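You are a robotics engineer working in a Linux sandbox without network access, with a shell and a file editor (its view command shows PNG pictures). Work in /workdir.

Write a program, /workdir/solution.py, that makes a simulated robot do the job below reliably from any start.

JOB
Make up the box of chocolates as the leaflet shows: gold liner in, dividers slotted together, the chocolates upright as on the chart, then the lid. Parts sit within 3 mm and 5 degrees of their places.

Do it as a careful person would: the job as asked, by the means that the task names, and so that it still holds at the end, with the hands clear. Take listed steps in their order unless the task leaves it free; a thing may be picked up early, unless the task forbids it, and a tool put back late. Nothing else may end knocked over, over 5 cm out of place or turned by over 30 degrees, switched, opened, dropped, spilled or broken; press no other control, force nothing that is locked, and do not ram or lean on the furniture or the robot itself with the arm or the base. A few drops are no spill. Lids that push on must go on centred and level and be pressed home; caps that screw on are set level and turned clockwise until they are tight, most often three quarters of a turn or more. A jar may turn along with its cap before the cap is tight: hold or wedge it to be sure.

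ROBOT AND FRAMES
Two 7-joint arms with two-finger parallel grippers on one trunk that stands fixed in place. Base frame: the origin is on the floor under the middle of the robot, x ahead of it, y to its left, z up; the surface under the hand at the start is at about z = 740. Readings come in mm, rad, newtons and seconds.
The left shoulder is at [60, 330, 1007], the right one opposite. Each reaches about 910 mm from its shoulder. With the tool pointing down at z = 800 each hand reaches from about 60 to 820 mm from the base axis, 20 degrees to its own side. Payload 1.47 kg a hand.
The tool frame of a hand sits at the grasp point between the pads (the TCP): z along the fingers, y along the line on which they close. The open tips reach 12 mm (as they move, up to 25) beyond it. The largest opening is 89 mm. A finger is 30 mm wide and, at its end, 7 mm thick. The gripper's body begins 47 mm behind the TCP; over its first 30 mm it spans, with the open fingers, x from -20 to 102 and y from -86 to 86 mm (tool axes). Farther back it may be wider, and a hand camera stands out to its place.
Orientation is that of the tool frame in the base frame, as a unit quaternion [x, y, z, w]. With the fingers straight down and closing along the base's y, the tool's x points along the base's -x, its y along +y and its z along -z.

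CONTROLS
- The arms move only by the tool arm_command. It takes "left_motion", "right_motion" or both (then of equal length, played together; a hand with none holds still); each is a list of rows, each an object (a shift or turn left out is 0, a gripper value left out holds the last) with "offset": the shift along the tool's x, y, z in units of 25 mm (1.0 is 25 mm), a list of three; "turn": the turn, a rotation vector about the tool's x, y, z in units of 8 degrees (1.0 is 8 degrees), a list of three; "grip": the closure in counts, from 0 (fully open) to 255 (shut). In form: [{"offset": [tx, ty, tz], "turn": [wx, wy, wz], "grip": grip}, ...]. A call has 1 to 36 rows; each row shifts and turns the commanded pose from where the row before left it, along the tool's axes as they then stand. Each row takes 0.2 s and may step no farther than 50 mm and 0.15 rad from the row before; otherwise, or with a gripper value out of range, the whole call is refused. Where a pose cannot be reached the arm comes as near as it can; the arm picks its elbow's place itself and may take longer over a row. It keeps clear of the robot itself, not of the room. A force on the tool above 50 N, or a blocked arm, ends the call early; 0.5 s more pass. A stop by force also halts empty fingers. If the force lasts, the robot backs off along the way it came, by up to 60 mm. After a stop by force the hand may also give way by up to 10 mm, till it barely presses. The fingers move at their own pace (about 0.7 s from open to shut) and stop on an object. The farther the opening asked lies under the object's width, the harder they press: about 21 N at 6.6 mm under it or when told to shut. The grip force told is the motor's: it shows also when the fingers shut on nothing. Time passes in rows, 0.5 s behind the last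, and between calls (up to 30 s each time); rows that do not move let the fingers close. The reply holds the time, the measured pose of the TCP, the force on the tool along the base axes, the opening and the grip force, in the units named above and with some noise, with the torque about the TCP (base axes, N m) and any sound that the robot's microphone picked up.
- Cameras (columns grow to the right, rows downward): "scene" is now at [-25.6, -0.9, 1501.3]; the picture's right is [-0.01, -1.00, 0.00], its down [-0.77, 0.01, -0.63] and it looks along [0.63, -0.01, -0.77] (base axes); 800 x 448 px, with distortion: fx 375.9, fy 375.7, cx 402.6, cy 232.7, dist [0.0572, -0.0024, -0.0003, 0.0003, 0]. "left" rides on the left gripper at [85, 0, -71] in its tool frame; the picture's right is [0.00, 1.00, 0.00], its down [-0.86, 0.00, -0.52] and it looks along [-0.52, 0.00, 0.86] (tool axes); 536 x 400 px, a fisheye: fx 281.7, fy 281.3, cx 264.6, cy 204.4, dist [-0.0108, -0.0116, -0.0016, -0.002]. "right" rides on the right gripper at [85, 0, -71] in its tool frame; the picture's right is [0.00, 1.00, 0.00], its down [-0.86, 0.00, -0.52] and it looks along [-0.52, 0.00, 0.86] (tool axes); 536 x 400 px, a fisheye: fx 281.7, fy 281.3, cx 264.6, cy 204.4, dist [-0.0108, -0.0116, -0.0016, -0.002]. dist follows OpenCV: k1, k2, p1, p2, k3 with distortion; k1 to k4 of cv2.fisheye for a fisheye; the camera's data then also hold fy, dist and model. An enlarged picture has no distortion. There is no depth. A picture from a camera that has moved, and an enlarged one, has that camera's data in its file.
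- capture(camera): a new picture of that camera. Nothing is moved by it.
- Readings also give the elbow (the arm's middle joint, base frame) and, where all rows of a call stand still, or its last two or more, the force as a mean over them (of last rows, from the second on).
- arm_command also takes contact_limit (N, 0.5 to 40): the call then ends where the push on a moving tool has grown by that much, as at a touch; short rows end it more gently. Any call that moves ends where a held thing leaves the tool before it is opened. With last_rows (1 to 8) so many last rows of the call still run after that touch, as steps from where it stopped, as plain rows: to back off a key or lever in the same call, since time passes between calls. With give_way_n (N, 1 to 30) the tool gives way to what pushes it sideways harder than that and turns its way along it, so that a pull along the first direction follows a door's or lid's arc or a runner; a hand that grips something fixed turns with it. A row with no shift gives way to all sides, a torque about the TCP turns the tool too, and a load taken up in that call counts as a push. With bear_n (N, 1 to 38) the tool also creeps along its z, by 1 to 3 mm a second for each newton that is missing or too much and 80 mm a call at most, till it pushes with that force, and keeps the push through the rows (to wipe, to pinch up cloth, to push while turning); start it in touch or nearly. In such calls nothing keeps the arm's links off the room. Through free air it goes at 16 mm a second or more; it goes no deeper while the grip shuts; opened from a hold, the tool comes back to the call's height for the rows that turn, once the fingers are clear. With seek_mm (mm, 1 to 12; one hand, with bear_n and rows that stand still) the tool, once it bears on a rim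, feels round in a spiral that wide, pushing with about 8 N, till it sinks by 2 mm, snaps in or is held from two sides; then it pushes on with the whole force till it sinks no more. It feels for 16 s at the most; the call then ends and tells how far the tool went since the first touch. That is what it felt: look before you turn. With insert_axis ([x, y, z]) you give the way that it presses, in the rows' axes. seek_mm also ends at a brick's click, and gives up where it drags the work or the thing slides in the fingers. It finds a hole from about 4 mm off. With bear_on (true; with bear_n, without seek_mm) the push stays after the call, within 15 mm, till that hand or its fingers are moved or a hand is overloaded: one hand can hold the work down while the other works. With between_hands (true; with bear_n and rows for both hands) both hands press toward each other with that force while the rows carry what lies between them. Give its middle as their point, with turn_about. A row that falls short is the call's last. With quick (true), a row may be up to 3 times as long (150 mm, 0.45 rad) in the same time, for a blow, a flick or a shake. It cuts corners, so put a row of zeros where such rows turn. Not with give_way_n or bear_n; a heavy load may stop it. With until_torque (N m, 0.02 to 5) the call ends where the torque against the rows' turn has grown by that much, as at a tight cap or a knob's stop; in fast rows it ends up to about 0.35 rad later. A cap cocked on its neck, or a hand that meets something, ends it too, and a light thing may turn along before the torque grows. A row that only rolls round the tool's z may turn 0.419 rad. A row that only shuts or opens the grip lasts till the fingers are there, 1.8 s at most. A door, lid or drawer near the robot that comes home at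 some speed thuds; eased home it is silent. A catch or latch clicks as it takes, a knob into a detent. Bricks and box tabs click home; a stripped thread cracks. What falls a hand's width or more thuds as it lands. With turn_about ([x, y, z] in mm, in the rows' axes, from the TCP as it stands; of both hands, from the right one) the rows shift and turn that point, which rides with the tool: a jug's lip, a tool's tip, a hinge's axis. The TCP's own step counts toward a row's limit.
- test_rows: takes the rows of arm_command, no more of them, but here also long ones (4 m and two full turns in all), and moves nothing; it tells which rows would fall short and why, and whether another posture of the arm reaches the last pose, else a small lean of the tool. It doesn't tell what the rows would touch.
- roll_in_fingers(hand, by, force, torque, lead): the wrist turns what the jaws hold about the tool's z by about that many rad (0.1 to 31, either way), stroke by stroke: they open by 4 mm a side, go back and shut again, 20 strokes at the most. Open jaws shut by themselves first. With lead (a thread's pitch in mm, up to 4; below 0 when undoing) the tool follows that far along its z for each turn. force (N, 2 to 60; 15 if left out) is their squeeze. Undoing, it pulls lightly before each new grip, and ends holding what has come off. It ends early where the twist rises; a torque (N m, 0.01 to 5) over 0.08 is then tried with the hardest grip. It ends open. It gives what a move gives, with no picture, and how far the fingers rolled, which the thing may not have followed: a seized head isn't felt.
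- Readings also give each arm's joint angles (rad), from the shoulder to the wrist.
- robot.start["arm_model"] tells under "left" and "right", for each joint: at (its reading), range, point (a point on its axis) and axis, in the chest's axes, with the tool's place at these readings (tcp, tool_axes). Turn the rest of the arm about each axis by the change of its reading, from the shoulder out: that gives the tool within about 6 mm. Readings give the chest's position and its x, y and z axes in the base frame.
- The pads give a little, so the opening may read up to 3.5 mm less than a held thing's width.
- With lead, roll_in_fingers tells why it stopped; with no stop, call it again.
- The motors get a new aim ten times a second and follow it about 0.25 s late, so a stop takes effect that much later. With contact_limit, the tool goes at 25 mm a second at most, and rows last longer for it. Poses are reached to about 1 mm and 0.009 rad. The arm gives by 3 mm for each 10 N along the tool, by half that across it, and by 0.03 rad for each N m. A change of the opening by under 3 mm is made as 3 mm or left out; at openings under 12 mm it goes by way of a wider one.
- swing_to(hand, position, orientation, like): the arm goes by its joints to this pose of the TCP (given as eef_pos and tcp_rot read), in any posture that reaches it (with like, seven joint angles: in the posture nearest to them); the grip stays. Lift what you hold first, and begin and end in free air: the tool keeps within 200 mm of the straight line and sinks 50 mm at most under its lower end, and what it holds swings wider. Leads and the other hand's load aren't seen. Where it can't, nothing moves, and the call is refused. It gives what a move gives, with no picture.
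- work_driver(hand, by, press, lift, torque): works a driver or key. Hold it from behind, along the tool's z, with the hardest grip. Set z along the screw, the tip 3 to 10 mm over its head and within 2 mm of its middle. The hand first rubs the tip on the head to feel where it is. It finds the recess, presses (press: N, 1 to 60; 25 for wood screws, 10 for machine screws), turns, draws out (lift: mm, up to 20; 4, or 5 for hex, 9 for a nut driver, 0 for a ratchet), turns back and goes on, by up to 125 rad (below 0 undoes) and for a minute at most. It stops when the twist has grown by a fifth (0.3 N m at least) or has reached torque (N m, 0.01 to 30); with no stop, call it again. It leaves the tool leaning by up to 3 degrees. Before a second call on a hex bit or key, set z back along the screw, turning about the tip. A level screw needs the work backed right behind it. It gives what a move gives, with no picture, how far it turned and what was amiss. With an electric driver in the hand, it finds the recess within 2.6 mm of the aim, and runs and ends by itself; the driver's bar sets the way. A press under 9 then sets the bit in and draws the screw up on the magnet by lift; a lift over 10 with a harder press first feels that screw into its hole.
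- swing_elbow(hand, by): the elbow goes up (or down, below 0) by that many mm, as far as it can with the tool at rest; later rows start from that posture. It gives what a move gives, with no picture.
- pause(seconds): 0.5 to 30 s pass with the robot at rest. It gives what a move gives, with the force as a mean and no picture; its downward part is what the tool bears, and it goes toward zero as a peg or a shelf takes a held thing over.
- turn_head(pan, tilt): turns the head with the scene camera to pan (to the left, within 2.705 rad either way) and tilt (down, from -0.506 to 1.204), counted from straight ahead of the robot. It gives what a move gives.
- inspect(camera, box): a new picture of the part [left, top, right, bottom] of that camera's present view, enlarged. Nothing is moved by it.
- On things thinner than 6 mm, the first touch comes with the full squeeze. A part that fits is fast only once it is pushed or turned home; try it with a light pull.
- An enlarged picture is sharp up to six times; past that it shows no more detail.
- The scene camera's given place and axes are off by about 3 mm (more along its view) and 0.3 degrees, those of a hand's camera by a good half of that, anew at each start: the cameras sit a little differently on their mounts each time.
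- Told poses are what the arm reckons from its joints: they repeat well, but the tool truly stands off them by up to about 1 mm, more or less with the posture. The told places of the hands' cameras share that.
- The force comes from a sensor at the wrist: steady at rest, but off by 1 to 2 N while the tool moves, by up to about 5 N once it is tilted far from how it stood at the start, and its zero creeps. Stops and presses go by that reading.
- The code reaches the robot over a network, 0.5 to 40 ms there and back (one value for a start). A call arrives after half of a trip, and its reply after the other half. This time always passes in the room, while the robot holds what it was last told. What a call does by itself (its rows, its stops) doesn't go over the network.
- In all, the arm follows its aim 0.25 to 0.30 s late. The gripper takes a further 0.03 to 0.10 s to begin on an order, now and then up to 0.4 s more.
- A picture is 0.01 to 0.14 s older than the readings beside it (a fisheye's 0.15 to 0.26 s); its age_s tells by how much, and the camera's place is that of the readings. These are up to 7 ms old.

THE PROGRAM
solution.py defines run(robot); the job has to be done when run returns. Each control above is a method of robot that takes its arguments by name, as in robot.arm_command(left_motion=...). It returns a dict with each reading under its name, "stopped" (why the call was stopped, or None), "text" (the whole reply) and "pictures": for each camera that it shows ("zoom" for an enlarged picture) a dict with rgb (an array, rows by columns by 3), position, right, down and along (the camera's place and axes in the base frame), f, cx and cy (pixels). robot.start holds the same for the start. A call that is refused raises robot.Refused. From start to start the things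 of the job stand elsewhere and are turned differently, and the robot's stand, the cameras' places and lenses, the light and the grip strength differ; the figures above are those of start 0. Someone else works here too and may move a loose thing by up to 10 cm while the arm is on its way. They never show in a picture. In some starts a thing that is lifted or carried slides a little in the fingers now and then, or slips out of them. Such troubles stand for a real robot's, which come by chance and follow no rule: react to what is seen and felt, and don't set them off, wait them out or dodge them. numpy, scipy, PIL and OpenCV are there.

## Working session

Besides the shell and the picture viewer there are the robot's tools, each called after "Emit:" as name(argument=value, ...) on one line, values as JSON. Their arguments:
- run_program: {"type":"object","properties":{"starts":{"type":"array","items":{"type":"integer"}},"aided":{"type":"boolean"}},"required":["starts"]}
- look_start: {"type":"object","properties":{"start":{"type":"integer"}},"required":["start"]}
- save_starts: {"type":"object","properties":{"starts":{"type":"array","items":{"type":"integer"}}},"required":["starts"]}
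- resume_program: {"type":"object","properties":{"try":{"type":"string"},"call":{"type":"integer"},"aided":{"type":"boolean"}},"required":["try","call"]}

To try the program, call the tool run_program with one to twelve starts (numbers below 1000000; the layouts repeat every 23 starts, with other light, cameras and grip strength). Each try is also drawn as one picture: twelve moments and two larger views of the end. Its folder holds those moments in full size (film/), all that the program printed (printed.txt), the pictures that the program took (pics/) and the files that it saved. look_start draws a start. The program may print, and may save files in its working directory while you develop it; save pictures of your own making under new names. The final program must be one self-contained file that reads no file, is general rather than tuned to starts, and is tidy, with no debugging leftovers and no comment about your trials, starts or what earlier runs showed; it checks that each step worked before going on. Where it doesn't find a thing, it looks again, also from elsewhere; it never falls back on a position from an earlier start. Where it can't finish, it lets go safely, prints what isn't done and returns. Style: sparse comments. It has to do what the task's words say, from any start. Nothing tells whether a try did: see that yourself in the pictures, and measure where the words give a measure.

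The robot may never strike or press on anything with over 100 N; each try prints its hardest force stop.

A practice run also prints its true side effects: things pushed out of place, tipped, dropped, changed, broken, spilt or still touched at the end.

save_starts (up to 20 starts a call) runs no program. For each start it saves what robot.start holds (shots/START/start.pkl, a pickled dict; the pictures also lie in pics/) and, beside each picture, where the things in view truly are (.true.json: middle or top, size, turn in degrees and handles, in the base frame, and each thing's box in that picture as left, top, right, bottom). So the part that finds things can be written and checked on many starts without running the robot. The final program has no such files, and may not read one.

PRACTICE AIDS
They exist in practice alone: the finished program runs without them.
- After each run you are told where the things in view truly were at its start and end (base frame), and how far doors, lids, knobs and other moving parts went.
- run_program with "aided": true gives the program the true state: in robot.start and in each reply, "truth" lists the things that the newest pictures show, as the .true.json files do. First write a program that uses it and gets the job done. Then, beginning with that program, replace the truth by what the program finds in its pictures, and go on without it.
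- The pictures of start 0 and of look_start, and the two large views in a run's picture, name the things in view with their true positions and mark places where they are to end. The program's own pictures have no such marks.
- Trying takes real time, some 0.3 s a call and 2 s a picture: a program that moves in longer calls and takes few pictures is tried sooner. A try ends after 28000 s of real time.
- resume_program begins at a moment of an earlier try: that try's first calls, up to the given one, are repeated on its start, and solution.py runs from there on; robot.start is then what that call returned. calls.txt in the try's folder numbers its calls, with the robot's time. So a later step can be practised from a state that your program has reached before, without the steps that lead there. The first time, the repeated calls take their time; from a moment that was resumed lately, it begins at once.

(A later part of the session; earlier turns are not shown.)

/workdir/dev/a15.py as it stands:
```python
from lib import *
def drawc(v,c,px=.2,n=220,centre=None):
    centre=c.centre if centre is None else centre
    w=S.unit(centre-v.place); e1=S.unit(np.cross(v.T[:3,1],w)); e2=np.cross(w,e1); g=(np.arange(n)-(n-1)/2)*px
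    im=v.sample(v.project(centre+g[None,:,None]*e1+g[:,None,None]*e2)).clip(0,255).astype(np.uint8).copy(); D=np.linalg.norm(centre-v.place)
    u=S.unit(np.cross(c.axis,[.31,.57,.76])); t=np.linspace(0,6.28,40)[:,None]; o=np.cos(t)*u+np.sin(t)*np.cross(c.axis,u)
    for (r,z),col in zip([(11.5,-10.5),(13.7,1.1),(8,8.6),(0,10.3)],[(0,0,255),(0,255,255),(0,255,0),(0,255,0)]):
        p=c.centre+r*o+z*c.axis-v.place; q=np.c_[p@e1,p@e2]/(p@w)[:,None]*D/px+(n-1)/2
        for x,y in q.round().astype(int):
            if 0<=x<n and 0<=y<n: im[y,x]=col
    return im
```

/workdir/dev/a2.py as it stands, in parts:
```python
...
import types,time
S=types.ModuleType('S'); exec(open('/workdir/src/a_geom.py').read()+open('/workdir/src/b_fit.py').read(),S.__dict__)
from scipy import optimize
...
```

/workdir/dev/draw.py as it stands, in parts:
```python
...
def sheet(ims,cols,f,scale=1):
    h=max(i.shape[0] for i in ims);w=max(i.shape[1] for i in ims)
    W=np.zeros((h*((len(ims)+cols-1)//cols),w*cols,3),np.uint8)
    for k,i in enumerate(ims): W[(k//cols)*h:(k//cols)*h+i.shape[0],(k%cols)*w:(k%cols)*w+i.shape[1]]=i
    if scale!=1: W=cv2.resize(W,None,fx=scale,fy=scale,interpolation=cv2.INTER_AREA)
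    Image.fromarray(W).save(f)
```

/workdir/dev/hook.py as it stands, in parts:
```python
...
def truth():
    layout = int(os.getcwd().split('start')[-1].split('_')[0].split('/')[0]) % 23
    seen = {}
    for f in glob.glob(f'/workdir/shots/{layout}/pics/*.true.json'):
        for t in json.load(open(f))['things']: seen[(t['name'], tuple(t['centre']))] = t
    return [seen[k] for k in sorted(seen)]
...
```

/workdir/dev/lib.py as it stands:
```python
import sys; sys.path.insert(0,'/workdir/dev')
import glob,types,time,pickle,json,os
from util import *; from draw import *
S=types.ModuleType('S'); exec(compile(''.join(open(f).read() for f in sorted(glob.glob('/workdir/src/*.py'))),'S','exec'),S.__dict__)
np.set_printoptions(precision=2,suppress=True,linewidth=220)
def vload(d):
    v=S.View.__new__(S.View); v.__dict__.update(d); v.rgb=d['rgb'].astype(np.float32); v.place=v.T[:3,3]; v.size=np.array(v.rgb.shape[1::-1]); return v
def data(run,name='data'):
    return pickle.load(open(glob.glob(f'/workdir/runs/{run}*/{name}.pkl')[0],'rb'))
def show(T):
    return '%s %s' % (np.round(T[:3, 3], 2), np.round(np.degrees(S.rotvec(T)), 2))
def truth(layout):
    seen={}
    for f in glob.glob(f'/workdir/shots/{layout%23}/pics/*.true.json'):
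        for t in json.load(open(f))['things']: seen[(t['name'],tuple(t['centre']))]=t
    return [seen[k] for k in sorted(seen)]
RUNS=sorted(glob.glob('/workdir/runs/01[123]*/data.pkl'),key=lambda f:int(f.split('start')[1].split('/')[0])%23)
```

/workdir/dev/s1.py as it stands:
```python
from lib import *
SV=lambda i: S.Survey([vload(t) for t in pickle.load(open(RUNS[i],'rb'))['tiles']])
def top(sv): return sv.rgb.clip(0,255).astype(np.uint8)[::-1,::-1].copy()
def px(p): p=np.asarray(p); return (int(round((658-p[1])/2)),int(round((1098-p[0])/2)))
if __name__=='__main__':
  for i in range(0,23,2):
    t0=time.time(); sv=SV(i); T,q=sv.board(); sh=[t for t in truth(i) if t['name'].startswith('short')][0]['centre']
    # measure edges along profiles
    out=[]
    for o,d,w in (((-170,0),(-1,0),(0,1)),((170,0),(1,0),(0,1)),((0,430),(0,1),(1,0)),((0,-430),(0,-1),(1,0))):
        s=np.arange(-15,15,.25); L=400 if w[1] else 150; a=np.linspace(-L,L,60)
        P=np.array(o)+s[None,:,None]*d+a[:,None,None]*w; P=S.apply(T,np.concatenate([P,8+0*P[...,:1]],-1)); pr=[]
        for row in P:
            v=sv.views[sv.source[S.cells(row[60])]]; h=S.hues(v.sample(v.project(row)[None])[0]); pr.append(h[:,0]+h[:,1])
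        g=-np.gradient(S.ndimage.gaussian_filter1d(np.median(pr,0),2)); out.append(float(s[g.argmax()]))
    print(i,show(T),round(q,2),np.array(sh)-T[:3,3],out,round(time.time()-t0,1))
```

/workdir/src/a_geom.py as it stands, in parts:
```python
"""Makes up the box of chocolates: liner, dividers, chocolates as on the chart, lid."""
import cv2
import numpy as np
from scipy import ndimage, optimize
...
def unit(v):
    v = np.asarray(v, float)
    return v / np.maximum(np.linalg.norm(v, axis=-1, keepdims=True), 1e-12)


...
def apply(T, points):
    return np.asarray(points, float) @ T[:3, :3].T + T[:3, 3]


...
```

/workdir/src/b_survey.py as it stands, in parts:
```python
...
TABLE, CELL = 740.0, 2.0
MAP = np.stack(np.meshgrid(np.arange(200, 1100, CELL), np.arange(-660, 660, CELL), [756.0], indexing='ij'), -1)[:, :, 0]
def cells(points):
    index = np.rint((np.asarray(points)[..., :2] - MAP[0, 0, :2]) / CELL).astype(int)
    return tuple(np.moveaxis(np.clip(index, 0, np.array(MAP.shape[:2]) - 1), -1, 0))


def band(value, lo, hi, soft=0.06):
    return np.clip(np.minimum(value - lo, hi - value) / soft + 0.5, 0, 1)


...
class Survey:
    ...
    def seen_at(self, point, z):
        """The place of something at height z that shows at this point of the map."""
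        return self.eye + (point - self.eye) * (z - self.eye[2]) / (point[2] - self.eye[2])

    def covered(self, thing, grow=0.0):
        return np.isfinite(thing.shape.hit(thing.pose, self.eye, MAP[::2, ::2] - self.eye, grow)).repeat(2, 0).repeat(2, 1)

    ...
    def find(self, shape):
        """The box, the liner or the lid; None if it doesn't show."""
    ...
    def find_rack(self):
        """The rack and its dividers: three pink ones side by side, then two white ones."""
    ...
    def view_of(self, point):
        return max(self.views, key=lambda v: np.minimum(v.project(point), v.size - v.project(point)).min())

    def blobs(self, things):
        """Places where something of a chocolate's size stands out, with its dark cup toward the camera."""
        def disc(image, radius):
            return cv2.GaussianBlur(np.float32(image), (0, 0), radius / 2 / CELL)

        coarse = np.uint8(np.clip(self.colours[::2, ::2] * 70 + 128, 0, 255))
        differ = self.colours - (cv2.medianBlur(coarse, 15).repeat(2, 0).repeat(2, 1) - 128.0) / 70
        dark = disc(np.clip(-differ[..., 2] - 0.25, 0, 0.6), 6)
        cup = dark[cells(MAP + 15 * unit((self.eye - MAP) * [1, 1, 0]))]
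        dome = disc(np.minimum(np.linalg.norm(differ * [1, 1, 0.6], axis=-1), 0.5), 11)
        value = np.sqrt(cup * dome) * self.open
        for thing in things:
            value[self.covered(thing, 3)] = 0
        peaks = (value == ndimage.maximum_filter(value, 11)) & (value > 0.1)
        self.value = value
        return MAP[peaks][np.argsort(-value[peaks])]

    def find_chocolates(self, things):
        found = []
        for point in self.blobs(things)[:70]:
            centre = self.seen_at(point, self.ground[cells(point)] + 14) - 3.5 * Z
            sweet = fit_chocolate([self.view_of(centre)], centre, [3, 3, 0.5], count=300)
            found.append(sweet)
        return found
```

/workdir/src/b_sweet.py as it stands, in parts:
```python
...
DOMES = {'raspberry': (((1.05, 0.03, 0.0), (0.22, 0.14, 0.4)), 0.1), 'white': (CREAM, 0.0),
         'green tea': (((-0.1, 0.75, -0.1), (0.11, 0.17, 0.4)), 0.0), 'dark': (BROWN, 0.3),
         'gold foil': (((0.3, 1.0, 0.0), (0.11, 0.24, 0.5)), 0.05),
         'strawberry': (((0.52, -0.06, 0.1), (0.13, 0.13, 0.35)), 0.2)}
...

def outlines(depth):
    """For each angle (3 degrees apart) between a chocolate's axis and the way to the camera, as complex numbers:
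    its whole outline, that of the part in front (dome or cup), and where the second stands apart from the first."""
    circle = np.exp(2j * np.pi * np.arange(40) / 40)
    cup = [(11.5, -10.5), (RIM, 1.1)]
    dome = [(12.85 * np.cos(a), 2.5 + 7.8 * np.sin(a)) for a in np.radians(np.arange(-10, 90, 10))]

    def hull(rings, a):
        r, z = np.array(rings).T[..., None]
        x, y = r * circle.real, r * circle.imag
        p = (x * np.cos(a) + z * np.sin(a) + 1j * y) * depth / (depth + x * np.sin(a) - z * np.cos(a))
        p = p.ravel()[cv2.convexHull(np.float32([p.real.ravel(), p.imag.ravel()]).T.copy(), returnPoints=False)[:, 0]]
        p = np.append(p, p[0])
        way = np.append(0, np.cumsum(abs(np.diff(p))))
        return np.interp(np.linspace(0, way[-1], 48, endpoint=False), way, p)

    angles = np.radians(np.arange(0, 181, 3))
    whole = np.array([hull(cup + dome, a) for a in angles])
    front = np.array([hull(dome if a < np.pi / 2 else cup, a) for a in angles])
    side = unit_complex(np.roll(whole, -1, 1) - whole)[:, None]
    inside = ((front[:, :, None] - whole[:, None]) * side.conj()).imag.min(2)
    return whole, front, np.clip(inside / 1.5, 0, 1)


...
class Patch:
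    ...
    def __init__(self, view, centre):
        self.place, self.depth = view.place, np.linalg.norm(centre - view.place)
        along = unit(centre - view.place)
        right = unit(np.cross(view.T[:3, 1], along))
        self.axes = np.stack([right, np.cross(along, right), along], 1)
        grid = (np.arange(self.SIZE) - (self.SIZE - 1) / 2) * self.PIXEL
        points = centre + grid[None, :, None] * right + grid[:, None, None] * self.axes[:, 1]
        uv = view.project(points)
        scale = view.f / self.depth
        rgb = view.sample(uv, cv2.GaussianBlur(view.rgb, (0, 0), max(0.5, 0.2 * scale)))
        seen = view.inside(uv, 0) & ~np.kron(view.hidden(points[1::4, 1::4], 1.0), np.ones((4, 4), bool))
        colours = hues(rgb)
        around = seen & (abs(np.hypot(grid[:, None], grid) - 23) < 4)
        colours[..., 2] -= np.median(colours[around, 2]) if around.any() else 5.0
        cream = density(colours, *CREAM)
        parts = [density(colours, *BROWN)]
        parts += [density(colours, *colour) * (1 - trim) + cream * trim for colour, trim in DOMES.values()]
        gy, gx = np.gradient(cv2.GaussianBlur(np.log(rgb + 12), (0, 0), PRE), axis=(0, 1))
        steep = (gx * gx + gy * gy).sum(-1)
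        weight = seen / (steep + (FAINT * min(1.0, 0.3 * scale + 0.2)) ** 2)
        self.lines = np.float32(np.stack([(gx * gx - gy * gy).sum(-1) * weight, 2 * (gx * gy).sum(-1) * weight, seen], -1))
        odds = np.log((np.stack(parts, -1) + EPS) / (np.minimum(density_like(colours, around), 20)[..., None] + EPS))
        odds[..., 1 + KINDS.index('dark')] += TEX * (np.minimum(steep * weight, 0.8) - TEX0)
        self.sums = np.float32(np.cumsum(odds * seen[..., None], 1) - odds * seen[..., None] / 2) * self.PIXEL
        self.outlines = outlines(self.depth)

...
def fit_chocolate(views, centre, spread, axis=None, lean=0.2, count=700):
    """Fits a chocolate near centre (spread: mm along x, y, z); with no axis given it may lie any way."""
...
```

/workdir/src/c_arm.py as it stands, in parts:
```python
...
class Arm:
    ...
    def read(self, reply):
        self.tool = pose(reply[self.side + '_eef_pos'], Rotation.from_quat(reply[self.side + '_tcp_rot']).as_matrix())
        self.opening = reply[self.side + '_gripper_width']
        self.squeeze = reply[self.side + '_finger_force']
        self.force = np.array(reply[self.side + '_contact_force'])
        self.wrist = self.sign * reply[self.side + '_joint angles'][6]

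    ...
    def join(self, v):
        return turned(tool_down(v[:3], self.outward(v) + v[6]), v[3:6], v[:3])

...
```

View /workdir/dev/m1.png

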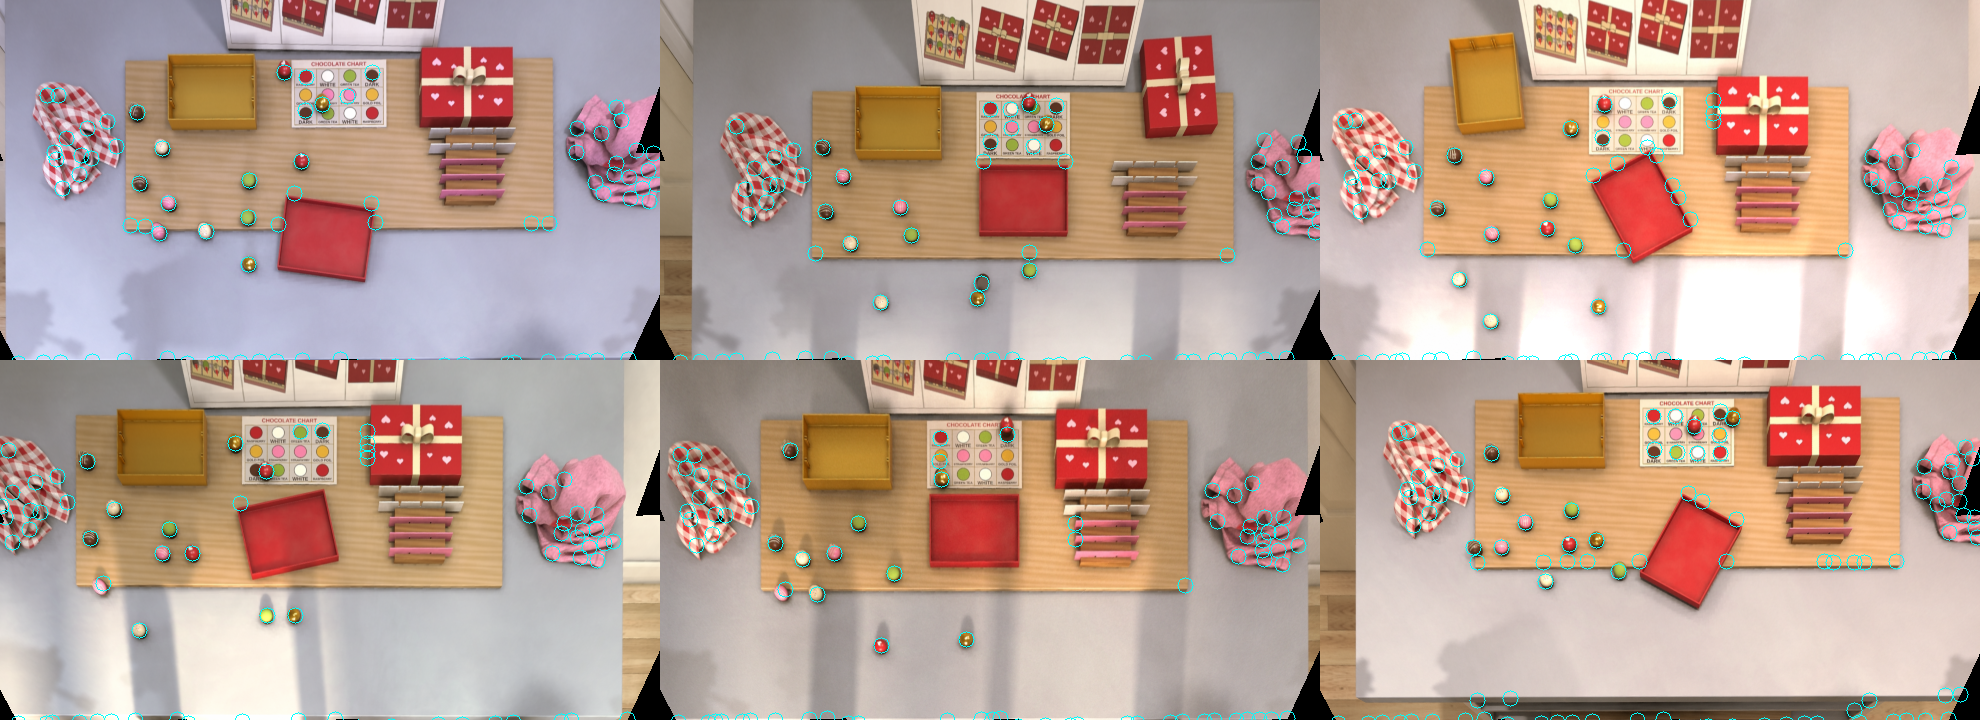

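```bash
cd /workdir && python3 - <<'EOF'
s=open('src/b_survey.py').read()
s=s[:s.index("    def blobs(self, things):")]
s+='''    def blobs(self, things):
        """Places where a patch of a chocolate's colour and size has a dark cup on its near side."""
        def disc(image, radius):
            return cv2.GaussianBlur(np.float32(image), (0, 0), radius / 2 / CELL)

        coarse = np.uint8(np.clip(self.light[::2, ::2] * 70 + 128, 0, 255))
        light = self.light - (cv2.medianBlur(coarse, 15).repeat(2, 0).repeat(2, 1) - 128.0) / 70
        dark = np.clip(-2 * light - 0.4, 0, 1) * band(self.red, -0.1, 0.6, 0.2)
        cup = disc(dark, 6)[cells(MAP + 15 * unit((self.eye - MAP) * [1, 1, 0]))]
        free = ndimage.binary_erosion(self.open, iterations=4) & (MAP[..., 0] > 270)
        for thing in things:
            free &= ~self.covered(thing, 3)
        found = []
        for kind, ((middle, spread), _) in DOMES.items():
            like = np.exp(-0.25 * (((self.colours[..., :2] - middle[:2]) / spread[:2]) ** 2).sum(-1))
            like *= dark if kind == 'dark' else band(light, -0.15 if kind == 'white' else -0.6, 2, 0.2)
            value = np.sqrt(cup * np.maximum(disc(like, 12) - 0.7 * disc(like, 36), 0)) * free
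            peaks = (value == ndimage.maximum_filter(value, 11)) & (value > 0.2)
            found += sorted(zip(value[peaks], map(tuple, MAP[peaks])), reverse=True)[:12]
        places = []
        for value, point in sorted(found, reverse=True):
            if all(np.linalg.norm(point - other) > 9 for other in places):
                places.append(np.array(point)); self.value[point] = value
        return places

    def find_chocolates(self, things):
        found = []
        self.value = {}
        for point in self.blobs(things):
            centre = self.seen_at(point, self.ground[cells(point)] + 14) - 3.5 * Z
            sweet = fit_chocolate([self.view_of(centre)], centre, [3, 3, 0.5], count=300)
            sweet.value, sweet.moved = self.value[tuple(point)], np.linalg.norm(sweet.centre - centre)
            found.append(sweet)
        return found
'''
open('src/b_survey.py','w').write(s)
s=open('src/b_sweet.py').read()
s=s.replace("self.outlines = outlines(self.depth)","self.outlines = outlines(round(1.1 ** round(np.log(self.depth) / np.log(1.1))))").replace("def outlines(depth):","@functools.cache\ndef outlines(depth):")
open('src/b_sweet.py','w').write(s)
s=open('src/a_geom.py').read()
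s=s.replace("import cv2\n","import functools\n\nimport cv2\n")
open('src/a_geom.py','w').write(s)
EOF
cd dev && cat > s4.py <<'EOF'
from s1 import *
from a15 import drawc
bad=[];low=[]
for i in (map(int,sys.argv[1:]) if sys.argv[1:] else range(23)):
    sv=SV(i); tr=truth(i); things=[sv.find(s) for s in (S.BOX,S.LINER,S.LID)]
    rack,divs=sv.find_rack(); off=S.apply(things[0].pose,[0,0,6.9])-[t for t in tr if t['name'].startswith('red')][0]['centre']
    t0=time.time(); al=sv.find_chocolates(things+[rack]+divs); fs=[]
    for f in sorted(al,key=lambda f:-f.quality):
        if all(np.linalg.norm((f.centre-g.centre)[:2])>20 for g in fs): fs.append(f)
    kinds=sorted(str(f.kind)[:3] for f in fs[:12])
    ch=[t for t in tr if 'choc' in t['name']]; d=np.array([[np.linalg.norm((f.centre-t['centre']-off)[:2]) for f in fs[:12]] for t in ch])
    print(i,len(al),'q',np.array([f.quality for f in fs[9:15]]),'maxd',d.min(1).max().round(),'minval',min(f.value for f in fs[:12]).round(2),'moved',max(f.moved for f in fs[:12]).round(),'tilts',[int(np.degrees(f.tilt)) for f in fs[:12] if f.tilt>.6],'' if kinds==sorted(2*[k[:3] for k in S.KINDS]) else ' '.join(kinds),round(time.time()-t0,1),flush=True)
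    for L,f in ((low,fs[11]),(bad,fs[12])):
        im=drawc(sv.view_of(f.centre),f,.35,150); cv2.putText(im,f'{i} {f.quality:.1f} {str(f.kind)[:3]}',(2,12),0,.45,(0,255,255),1); L.append(im)
sheet(low+[0*low[0]]+bad,12,'m1.png')
EOF
python3 s4.py
```

```text
0 47 q [4.53 4.28 1.9  1.79 1.71 1.45] maxd 4.0 minval 0.21 moved 8.0 tilts [36, 38, 55, 45] Non dar dar gol gre gre gre ras str str whi whi 1.9
1 49 q [4.75 4.68 4.61 2.07 1.91 1.82] maxd 4.0 minval 0.4 moved 6.0 tilts [58]  1.9
2 54 q [4.79 4.43 3.77 2.01 1.9  1.86] maxd 11.0 minval 0.31 moved 14.0 tilts [37, 44, 54, 42] dar dar dar gol gol gre gre ras ras str str whi 2.2
3 44 q [3.7  3.61 2.12 1.92 1.91 1.8 ] maxd 6.0 minval 0.32 moved 6.0 tilts [52, 49, 53, 35] dar dar dar dar gol gol gre gre str str whi whi 1.8
4 50 q [4.8  4.56 4.29 2.61 2.28 2.19] maxd 5.0 minval 0.23 moved 10.0 tilts [37, 38, 40, 44, 39, 39]  2.0
5 47 q [4.95 4.89 4.47 1.95 1.79 1.76] maxd 6.0 minval 0.47 moved 7.0 tilts [169, 43, 43, 44, 58] Non dar dar gol gol gre ras ras str str whi whi 1.9
6 49 q [4.3  2.05 1.59 1.47 1.43 0.33] maxd 54.0 minval 0.26 moved 11.0 tilts [38, 43, 46, 46, 50, 56] Non dar dar gol gol gre gre gre ras ras str str 2.0
7 49 q [4.78 4.17 2.08 1.85 1.83 1.78] maxd 65.0 minval 0.24 moved 10.0 tilts [51, 36, 41, 47, 35] dar dar gol gol gre gre gre ras ras str str whi 2.0
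8 51 q [4.62 4.51 3.57 1.62 1.62 1.58] maxd 5.0 minval 0.43 moved 7.0 tilts [35, 37, 43, 47, 38, 47, 35, 49] Non dar dar gol gre gre ras ras str str whi whi 2.1
9 48 q [ 1.69  0.5   0.3  -0.07 -0.2  -0.33] maxd 134.0 minval 0.31 moved 8.0 tilts [40, 36, 49, 45, 111, 35, 46] dar dar dar gol gol gre gre ras ras str str str 2.1
10 47 q [4.81 4.59 4.37 1.57 1.44 1.44] maxd 3.0 minval 0.27 moved 7.0 tilts [41, 36, 38, 41, 35]  2.1
11 49 q [4.38 2.1  1.9  1.82 1.67 1.45] maxd 3.0 minval 0.21 moved 10.0 tilts [37, 54, 43, 45, 57] dar dar gol gol gre gre gre ras ras str str whi 2.0
12 47 q [4.41 3.8  1.82 1.74 1.69 0.35] maxd 6.0 minval 0.28 moved 11.0 tilts [42, 51, 41, 44] dar dar gol gol gol gre gre ras ras str str whi 2.0
13 42 q [4.65 1.79 1.62 1.57 1.29 0.28] maxd 130.0 minval 0.31 moved 7.0 tilts [40, 53, 41, 46] dar dar dar dar gol gol gre gre ras ras str str 1.7
14 46 q [4.43 4.06 3.54 1.77 1.31 0.44] maxd 6.0 minval 0.42 moved 9.0 tilts [38, 42, 52, 51, 57]  2.0
15 47 q [4.51 3.96 1.8  1.69 1.46 0.2 ] maxd 5.0 minval 0.27 moved 11.0 tilts [35, 35, 35, 39, 49] dar dar dar gol gol gre gre ras ras str str whi 1.9
16 46 q [ 4.12  3.82  1.81  0.1   0.06 -0.18] maxd 58.0 minval 0.28 moved 12.0 tilts [41, 43, 34, 53, 34] dar dar dar gol gol gre gre ras ras str str whi 1.9
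17 49 q [4.82 3.22 1.94 1.75 1.47 1.44] maxd 64.0 minval 0.25 moved 6.0 tilts [42, 42, 42, 48, 50, 37] dar dar gol gol gre gre gre ras ras str str whi 2.0
18 47 q [4.26 4.06 1.76 1.5  0.97 0.25] maxd 4.0 minval 0.22 moved 8.0 tilts [39, 51]  1.9
19 51 q [4.67 4.57 1.77 1.75 1.65 0.18] maxd 3.0 minval 0.21 moved 7.0 tilts [39, 45, 47, 45, 40] dar dar dar gol gol gre gre ras ras str str whi 2.1
20 46 q [ 4.34  2.01  1.57  1.55  0.25 -0.03] maxd 98.0 minval 0.21 moved 12.0 tilts [34, 38, 43, 43, 38, 46] dar dar dar gol gol gol gre gre ras ras str str 1.9
21 52 q [4.39 1.91 1.77 1.77 1.76 1.66] maxd 79.0 minval 0.22 moved 6.0 tilts [37, 55, 40, 54, 36, 56] dar dar dar gol gol gre gre gre ras ras str str 2.2
22 48 q [5.03 5.03 4.64 1.79 1.73 1.53] maxd 3.0 minval 0.48 moved 6.0 tilts [41, 39, 47, 49, 44, 34]  1.9
```

View /workdir/dev/m1.png

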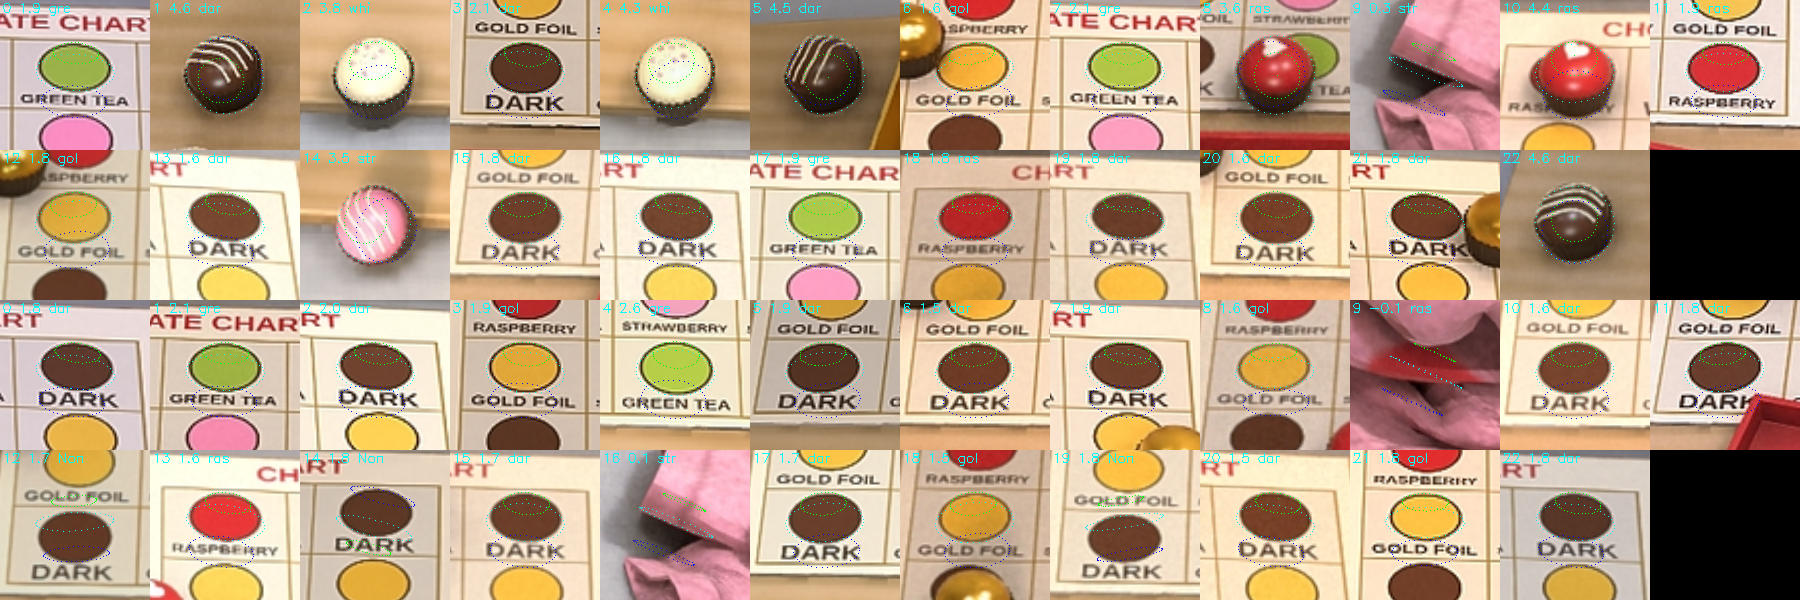

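```bash
cd /workdir && python3 - <<'EOF'
s=open('src/b_survey.py').read()
s=s.replace('''            like *= dark if kind == 'dark' else band(light, -0.15 if kind == 'white' else -0.6, 2, 0.2)
            value = np.sqrt(cup * np.maximum(disc(like, 12) - 0.7 * disc(like, 36), 0)) * free
''','''            like *= dark if kind == 'dark' else band(light, -0.25 if kind == 'white' else -0.6, 2, 0.2)
            like = disc(like, 12)
            value = np.sqrt(cup * np.maximum(like - (0 if kind == 'white' else 0.7 * disc(like, 34)), 0)) * free
''').replace("reverse=True)[:12]","reverse=True)[:20]").replace("centre, [3, 3, 0.5], count=300)","centre, [3, 3, 0.5], Z, 0.15, count=200)")
open('src/b_survey.py','w').write(s)
EOF
cd dev && python3 s4.py
```

```text
0 63 q [4.17 1.89 1.79 1.53 1.47 1.41] maxd 88.0 minval 0.21 moved 7.0 tilts [] dar dar dar gol gol gre gre gre ras str str whi 2.3
1 65 q [4.69 4.67 4.49 2.07 1.89 1.81] maxd 4.0 minval 0.45 moved 8.0 tilts []  2.3
2 69 q [4.89 4.42 3.76 2.   1.89 1.86] maxd 10.0 minval 0.31 moved 13.0 tilts [] dar dar dar gol gol gre gre ras ras str str whi 2.4
3 54 q [3.66 3.51 2.12 1.91 1.89 1.8 ] maxd 5.0 minval 0.32 moved 7.0 tilts [] dar dar dar dar gol gol gre gre str str whi whi 2.0
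4 64 q [4.81 4.42 4.26 2.61 2.28 2.18] maxd 6.0 minval 0.23 moved 10.0 tilts []  2.2
5 60 q [4.91 4.78 4.23 1.96 1.82 1.75] maxd 9.0 minval 0.5 moved 7.0 tilts [] dar dar dar gol gol gre ras ras str str whi whi 2.1
6 66 q [4.52 4.15 4.15 2.06 1.59 1.47] maxd 4.0 minval 0.45 moved 8.0 tilts [35, 37]  2.2
7 63 q [4.76 4.58 4.45 2.07 1.84 1.81] maxd 5.0 minval 0.22 moved 10.0 tilts [34]  2.1
8 64 q [4.51 4.41 3.73 1.65 1.61 1.56] maxd 5.0 minval 0.43 moved 7.0 tilts [38]  2.2
9 61 q [4.42 4.13 1.4  1.29 0.97 0.16] maxd 132.0 minval 0.51 moved 9.0 tilts [38] dar dar dar gol gre gre ras ras str str whi whi 2.1
10 56 q [ 4.55  4.37  1.55  1.45 -0.16 -0.42] maxd 3.0 minval 0.41 moved 7.0 tilts [36] dar dar dar gol gol gre gre ras ras str str whi 1.9
11 65 q [4.87 4.5  2.09 1.9  1.76 1.66] maxd 6.0 minval 0.27 moved 11.0 tilts [34] dar dar gol gol gre gre gre ras str str whi whi 2.2
12 64 q [4.32 3.74 1.85 1.73 1.7  0.25] maxd 87.0 minval 0.28 moved 10.0 tilts [35, 36] dar dar gol gol gol gre gre ras ras str str whi 2.2
13 53 q [4.36 1.79 1.62 1.55 0.87 0.08] maxd 130.0 minval 0.31 moved 8.0 tilts [] dar dar dar dar gol gol gre gre ras ras str str 1.9
14 56 q [ 4.3   4.08  3.53  1.76  0.3  -0.07] maxd 6.0 minval 0.42 moved 9.0 tilts [34]  1.9
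15 62 q [4.53 4.19 3.96 1.8  1.8  1.67] maxd 3.0 minval 0.31 moved 13.0 tilts [37]  2.1
16 61 q [ 4.43  4.14  3.87  1.8  -0.27 -0.57] maxd 3.0 minval 0.28 moved 12.0 tilts []  2.1
17 67 q [4.82 4.64 3.24 1.94 1.78 1.7 ] maxd 4.0 minval 0.46 moved 9.0 tilts []  2.3
18 59 q [ 4.25  3.89  1.76  1.5   0.96 -0.17] maxd 4.0 minval 0.22 moved 10.0 tilts []  1.9
19 63 q [4.68 4.56 4.29 1.75 1.51 0.17] maxd 3.0 minval 0.42 moved 9.0 tilts []  2.1
20 57 q [ 4.33  4.25  1.97  1.57  1.55 -0.13] maxd 98.0 minval 0.21 moved 9.0 tilts [35] dar dar gol gol gol gre gre ras ras str str whi 1.9
21 65 q [4.59 4.32 1.91 1.76 1.74 1.71] maxd 81.0 minval 0.22 moved 10.0 tilts [42] dar dar gol gol gre gre gre ras ras str str whi 2.2
22 57 q [5.09 4.74 4.62 1.78 1.75 1.51] maxd 4.0 minval 0.48 moved 6.0 tilts [34]  1.9
```

```bash
cd /workdir/dev && cat > t.py <<'EOF'
from s1 import *
ims=[]
for i in (0,9,13,20,21,10):
    sv=SV(i); light=sv.light-(cv2.medianBlur(np.uint8(np.clip(sv.light[::2,::2]*70+128,0,255)),15).repeat(2,0).repeat(2,1)-128.)/70
    t=[t for t in truth(i) if t['name'].startswith('white')][0]
    a,b=S.cells(np.array(t['centre'])); sl=np.s_[a-20:a+20,b-20:b+20]
    f=lambda m: cv2.resize(np.uint8(np.clip(m[sl][::-1,::-1],0,255)),None,fx=4,fy=4,interpolation=cv2.INTER_NEAREST)
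    g=lambda m: f(np.dstack([m]*3))
    ims+=[f(sv.rgb),g(128+light*150),g(128+sv.red*300),g(128+sv.yellow*300)]
    print(i,sv.colours[a+2,b],light[a+2,b])
sheet(ims,12,'m1.png')
EOF
python3 t.py
```

```text
0 [0.01 0.14 0.25] 0.2937192644391741
9 [0.05 0.08 0.14] 0.08675467627389091
13 [-0.01  0.03  0.16] 0.15831422805786133
20 [-0.05  0.12  0.17] 0.21317670004708428
21 [0.07 0.13 0.08] 0.13465893609183174
10 [-0.06  0.16  0.11] 0.2099371910095215
```

View /workdir/dev/m1.png

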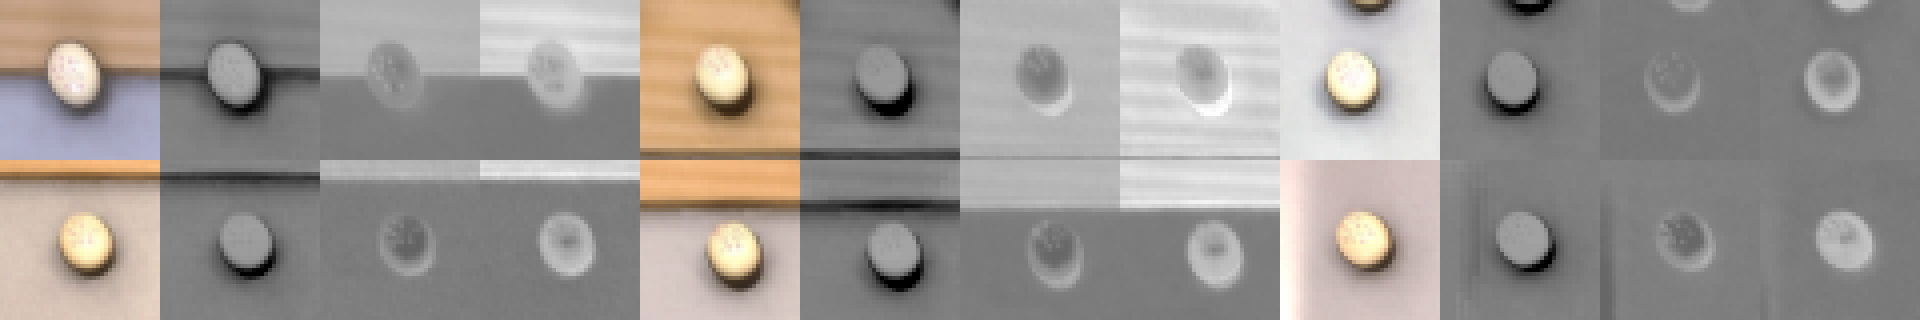

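```bash
cd /workdir && python3 - <<'EOF'
s=open('src/b_survey.py').read()
s=s.replace("like = np.exp(-0.25 * (((self.colours[..., :2] - middle[:2]) / spread[:2]) ** 2).sum(-1))","like = np.exp(-0.5 * (((self.colours[..., :2] + 0.05 - middle[:2]) / np.add(spread[:2], 0.08)) ** 2).sum(-1))")
s=s.replace("MAP + 15 * unit","MAP + 17 * unit").replace("band(light, -0.25 if kind == 'white' else -0.6, 2, 0.2)","band(light, -0.05 if kind == 'white' else -0.6, 2, 0.4)").replace("(0 if kind == 'white' else 0.7 * disc(like, 34))","(0.3 if kind == 'white' else 0.7) * disc(like, 34)")
open('src/b_survey.py','w').write(s)
EOF
cd dev && python3 s4.py
```

```text
0 60 q [4.49 4.2  1.79 1.75 1.56 1.46] maxd 5.0 minval 0.31 moved 6.0 tilts [] dar dar dar gol gol gre gre ras str str whi whi 2.1
1 64 q [4.77 4.7  4.58 2.07 1.91 1.79] maxd 3.0 minval 0.4 moved 8.0 tilts []  2.2
2 68 q [4.99 4.73 4.7  2.   1.91 1.89] maxd 7.0 minval 0.46 moved 8.0 tilts [] dar dar dar gol gol gre gre ras ras str str whi 2.3
3 57 q [3.59 3.55 2.12 1.96 1.93 1.79] maxd 4.0 minval 0.39 moved 8.0 tilts [] dar dar dar dar gol gol gre gre str str whi whi 1.9
4 61 q [4.8  4.8  4.28 2.59 2.35 2.19] maxd 11.0 minval 0.39 moved 7.0 tilts []  2.0
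5 62 q [4.88 4.84 4.28 1.94 1.92 1.77] maxd 2.0 minval 0.44 moved 8.0 tilts [] dar dar dar gol gol gre ras ras str str whi whi 2.0
6 66 q [4.62 4.17 3.94 2.05 1.59 1.46] maxd 3.0 minval 0.41 moved 7.0 tilts [38]  2.1
7 64 q [4.8  4.62 4.42 2.08 1.85 1.82] maxd 5.0 minval 0.42 moved 7.0 tilts [34]  2.1
8 63 q [4.48 4.33 3.71 1.66 1.62 0.11] maxd 5.0 minval 0.4 moved 9.0 tilts [35]  2.0
9 63 q [4.32 4.12 1.37 1.21 0.11 0.07] maxd 132.0 minval 0.48 moved 8.0 tilts [] dar dar dar gol gre gre ras ras str str whi whi 2.1
10 58 q [ 4.73  4.51  4.37  1.72  1.56 -0.16] maxd 3.0 minval 0.38 moved 6.0 tilts [35, 35]  2.0
11 64 q [4.91 4.42 2.12 1.85 1.79 1.68] maxd 6.0 minval 0.21 moved 8.0 tilts [] dar dar gol gol gre gre gre ras str str whi whi 2.1
12 71 q [4.41 4.14 3.85 1.87 1.76 1.7 ] maxd 7.0 minval 0.49 moved 7.0 tilts []  2.4
13 55 q [4.56 4.52 4.24 1.79 1.61 1.5 ] maxd 4.0 minval 0.36 moved 7.0 tilts []  1.9
14 59 q [4.11 4.08 3.78 1.8  1.77 0.09] maxd 6.0 minval 0.38 moved 8.0 tilts []  2.1
15 65 q [4.5  4.5  4.17 1.83 1.82 1.68] maxd 4.0 minval 0.23 moved 10.0 tilts [35]  2.2
16 59 q [ 4.72  4.52  4.11  1.8   1.28 -0.4 ] maxd 4.0 minval 0.46 moved 6.0 tilts [35]  2.0
17 70 q [4.82 4.63 3.24 1.96 1.79 1.63] maxd 4.0 minval 0.41 moved 6.0 tilts []  2.3
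18 59 q [ 4.26  4.06  1.32  0.95 -0.12 -0.28] maxd 4.0 minval 0.3 moved 10.0 tilts [] dar dar gol gol gol gre gre ras str str whi whi 2.0
19 65 q [ 4.68  4.58  4.42  1.64  1.51 -0.04] maxd 3.0 minval 0.41 moved 6.0 tilts []  2.2
20 58 q [4.39 4.36 4.28 1.98 1.54 1.53] maxd 4.0 minval 0.36 moved 4.0 tilts [38]  2.1
21 65 q [4.64 4.58 4.32 1.9  1.75 1.7 ] maxd 8.0 minval 0.48 moved 5.0 tilts [36]  2.3
22 60 q [5.08 4.83 4.63 1.79 1.72 1.52] maxd 3.0 minval 0.45 moved 5.0 tilts [35, 35]  2.1
```

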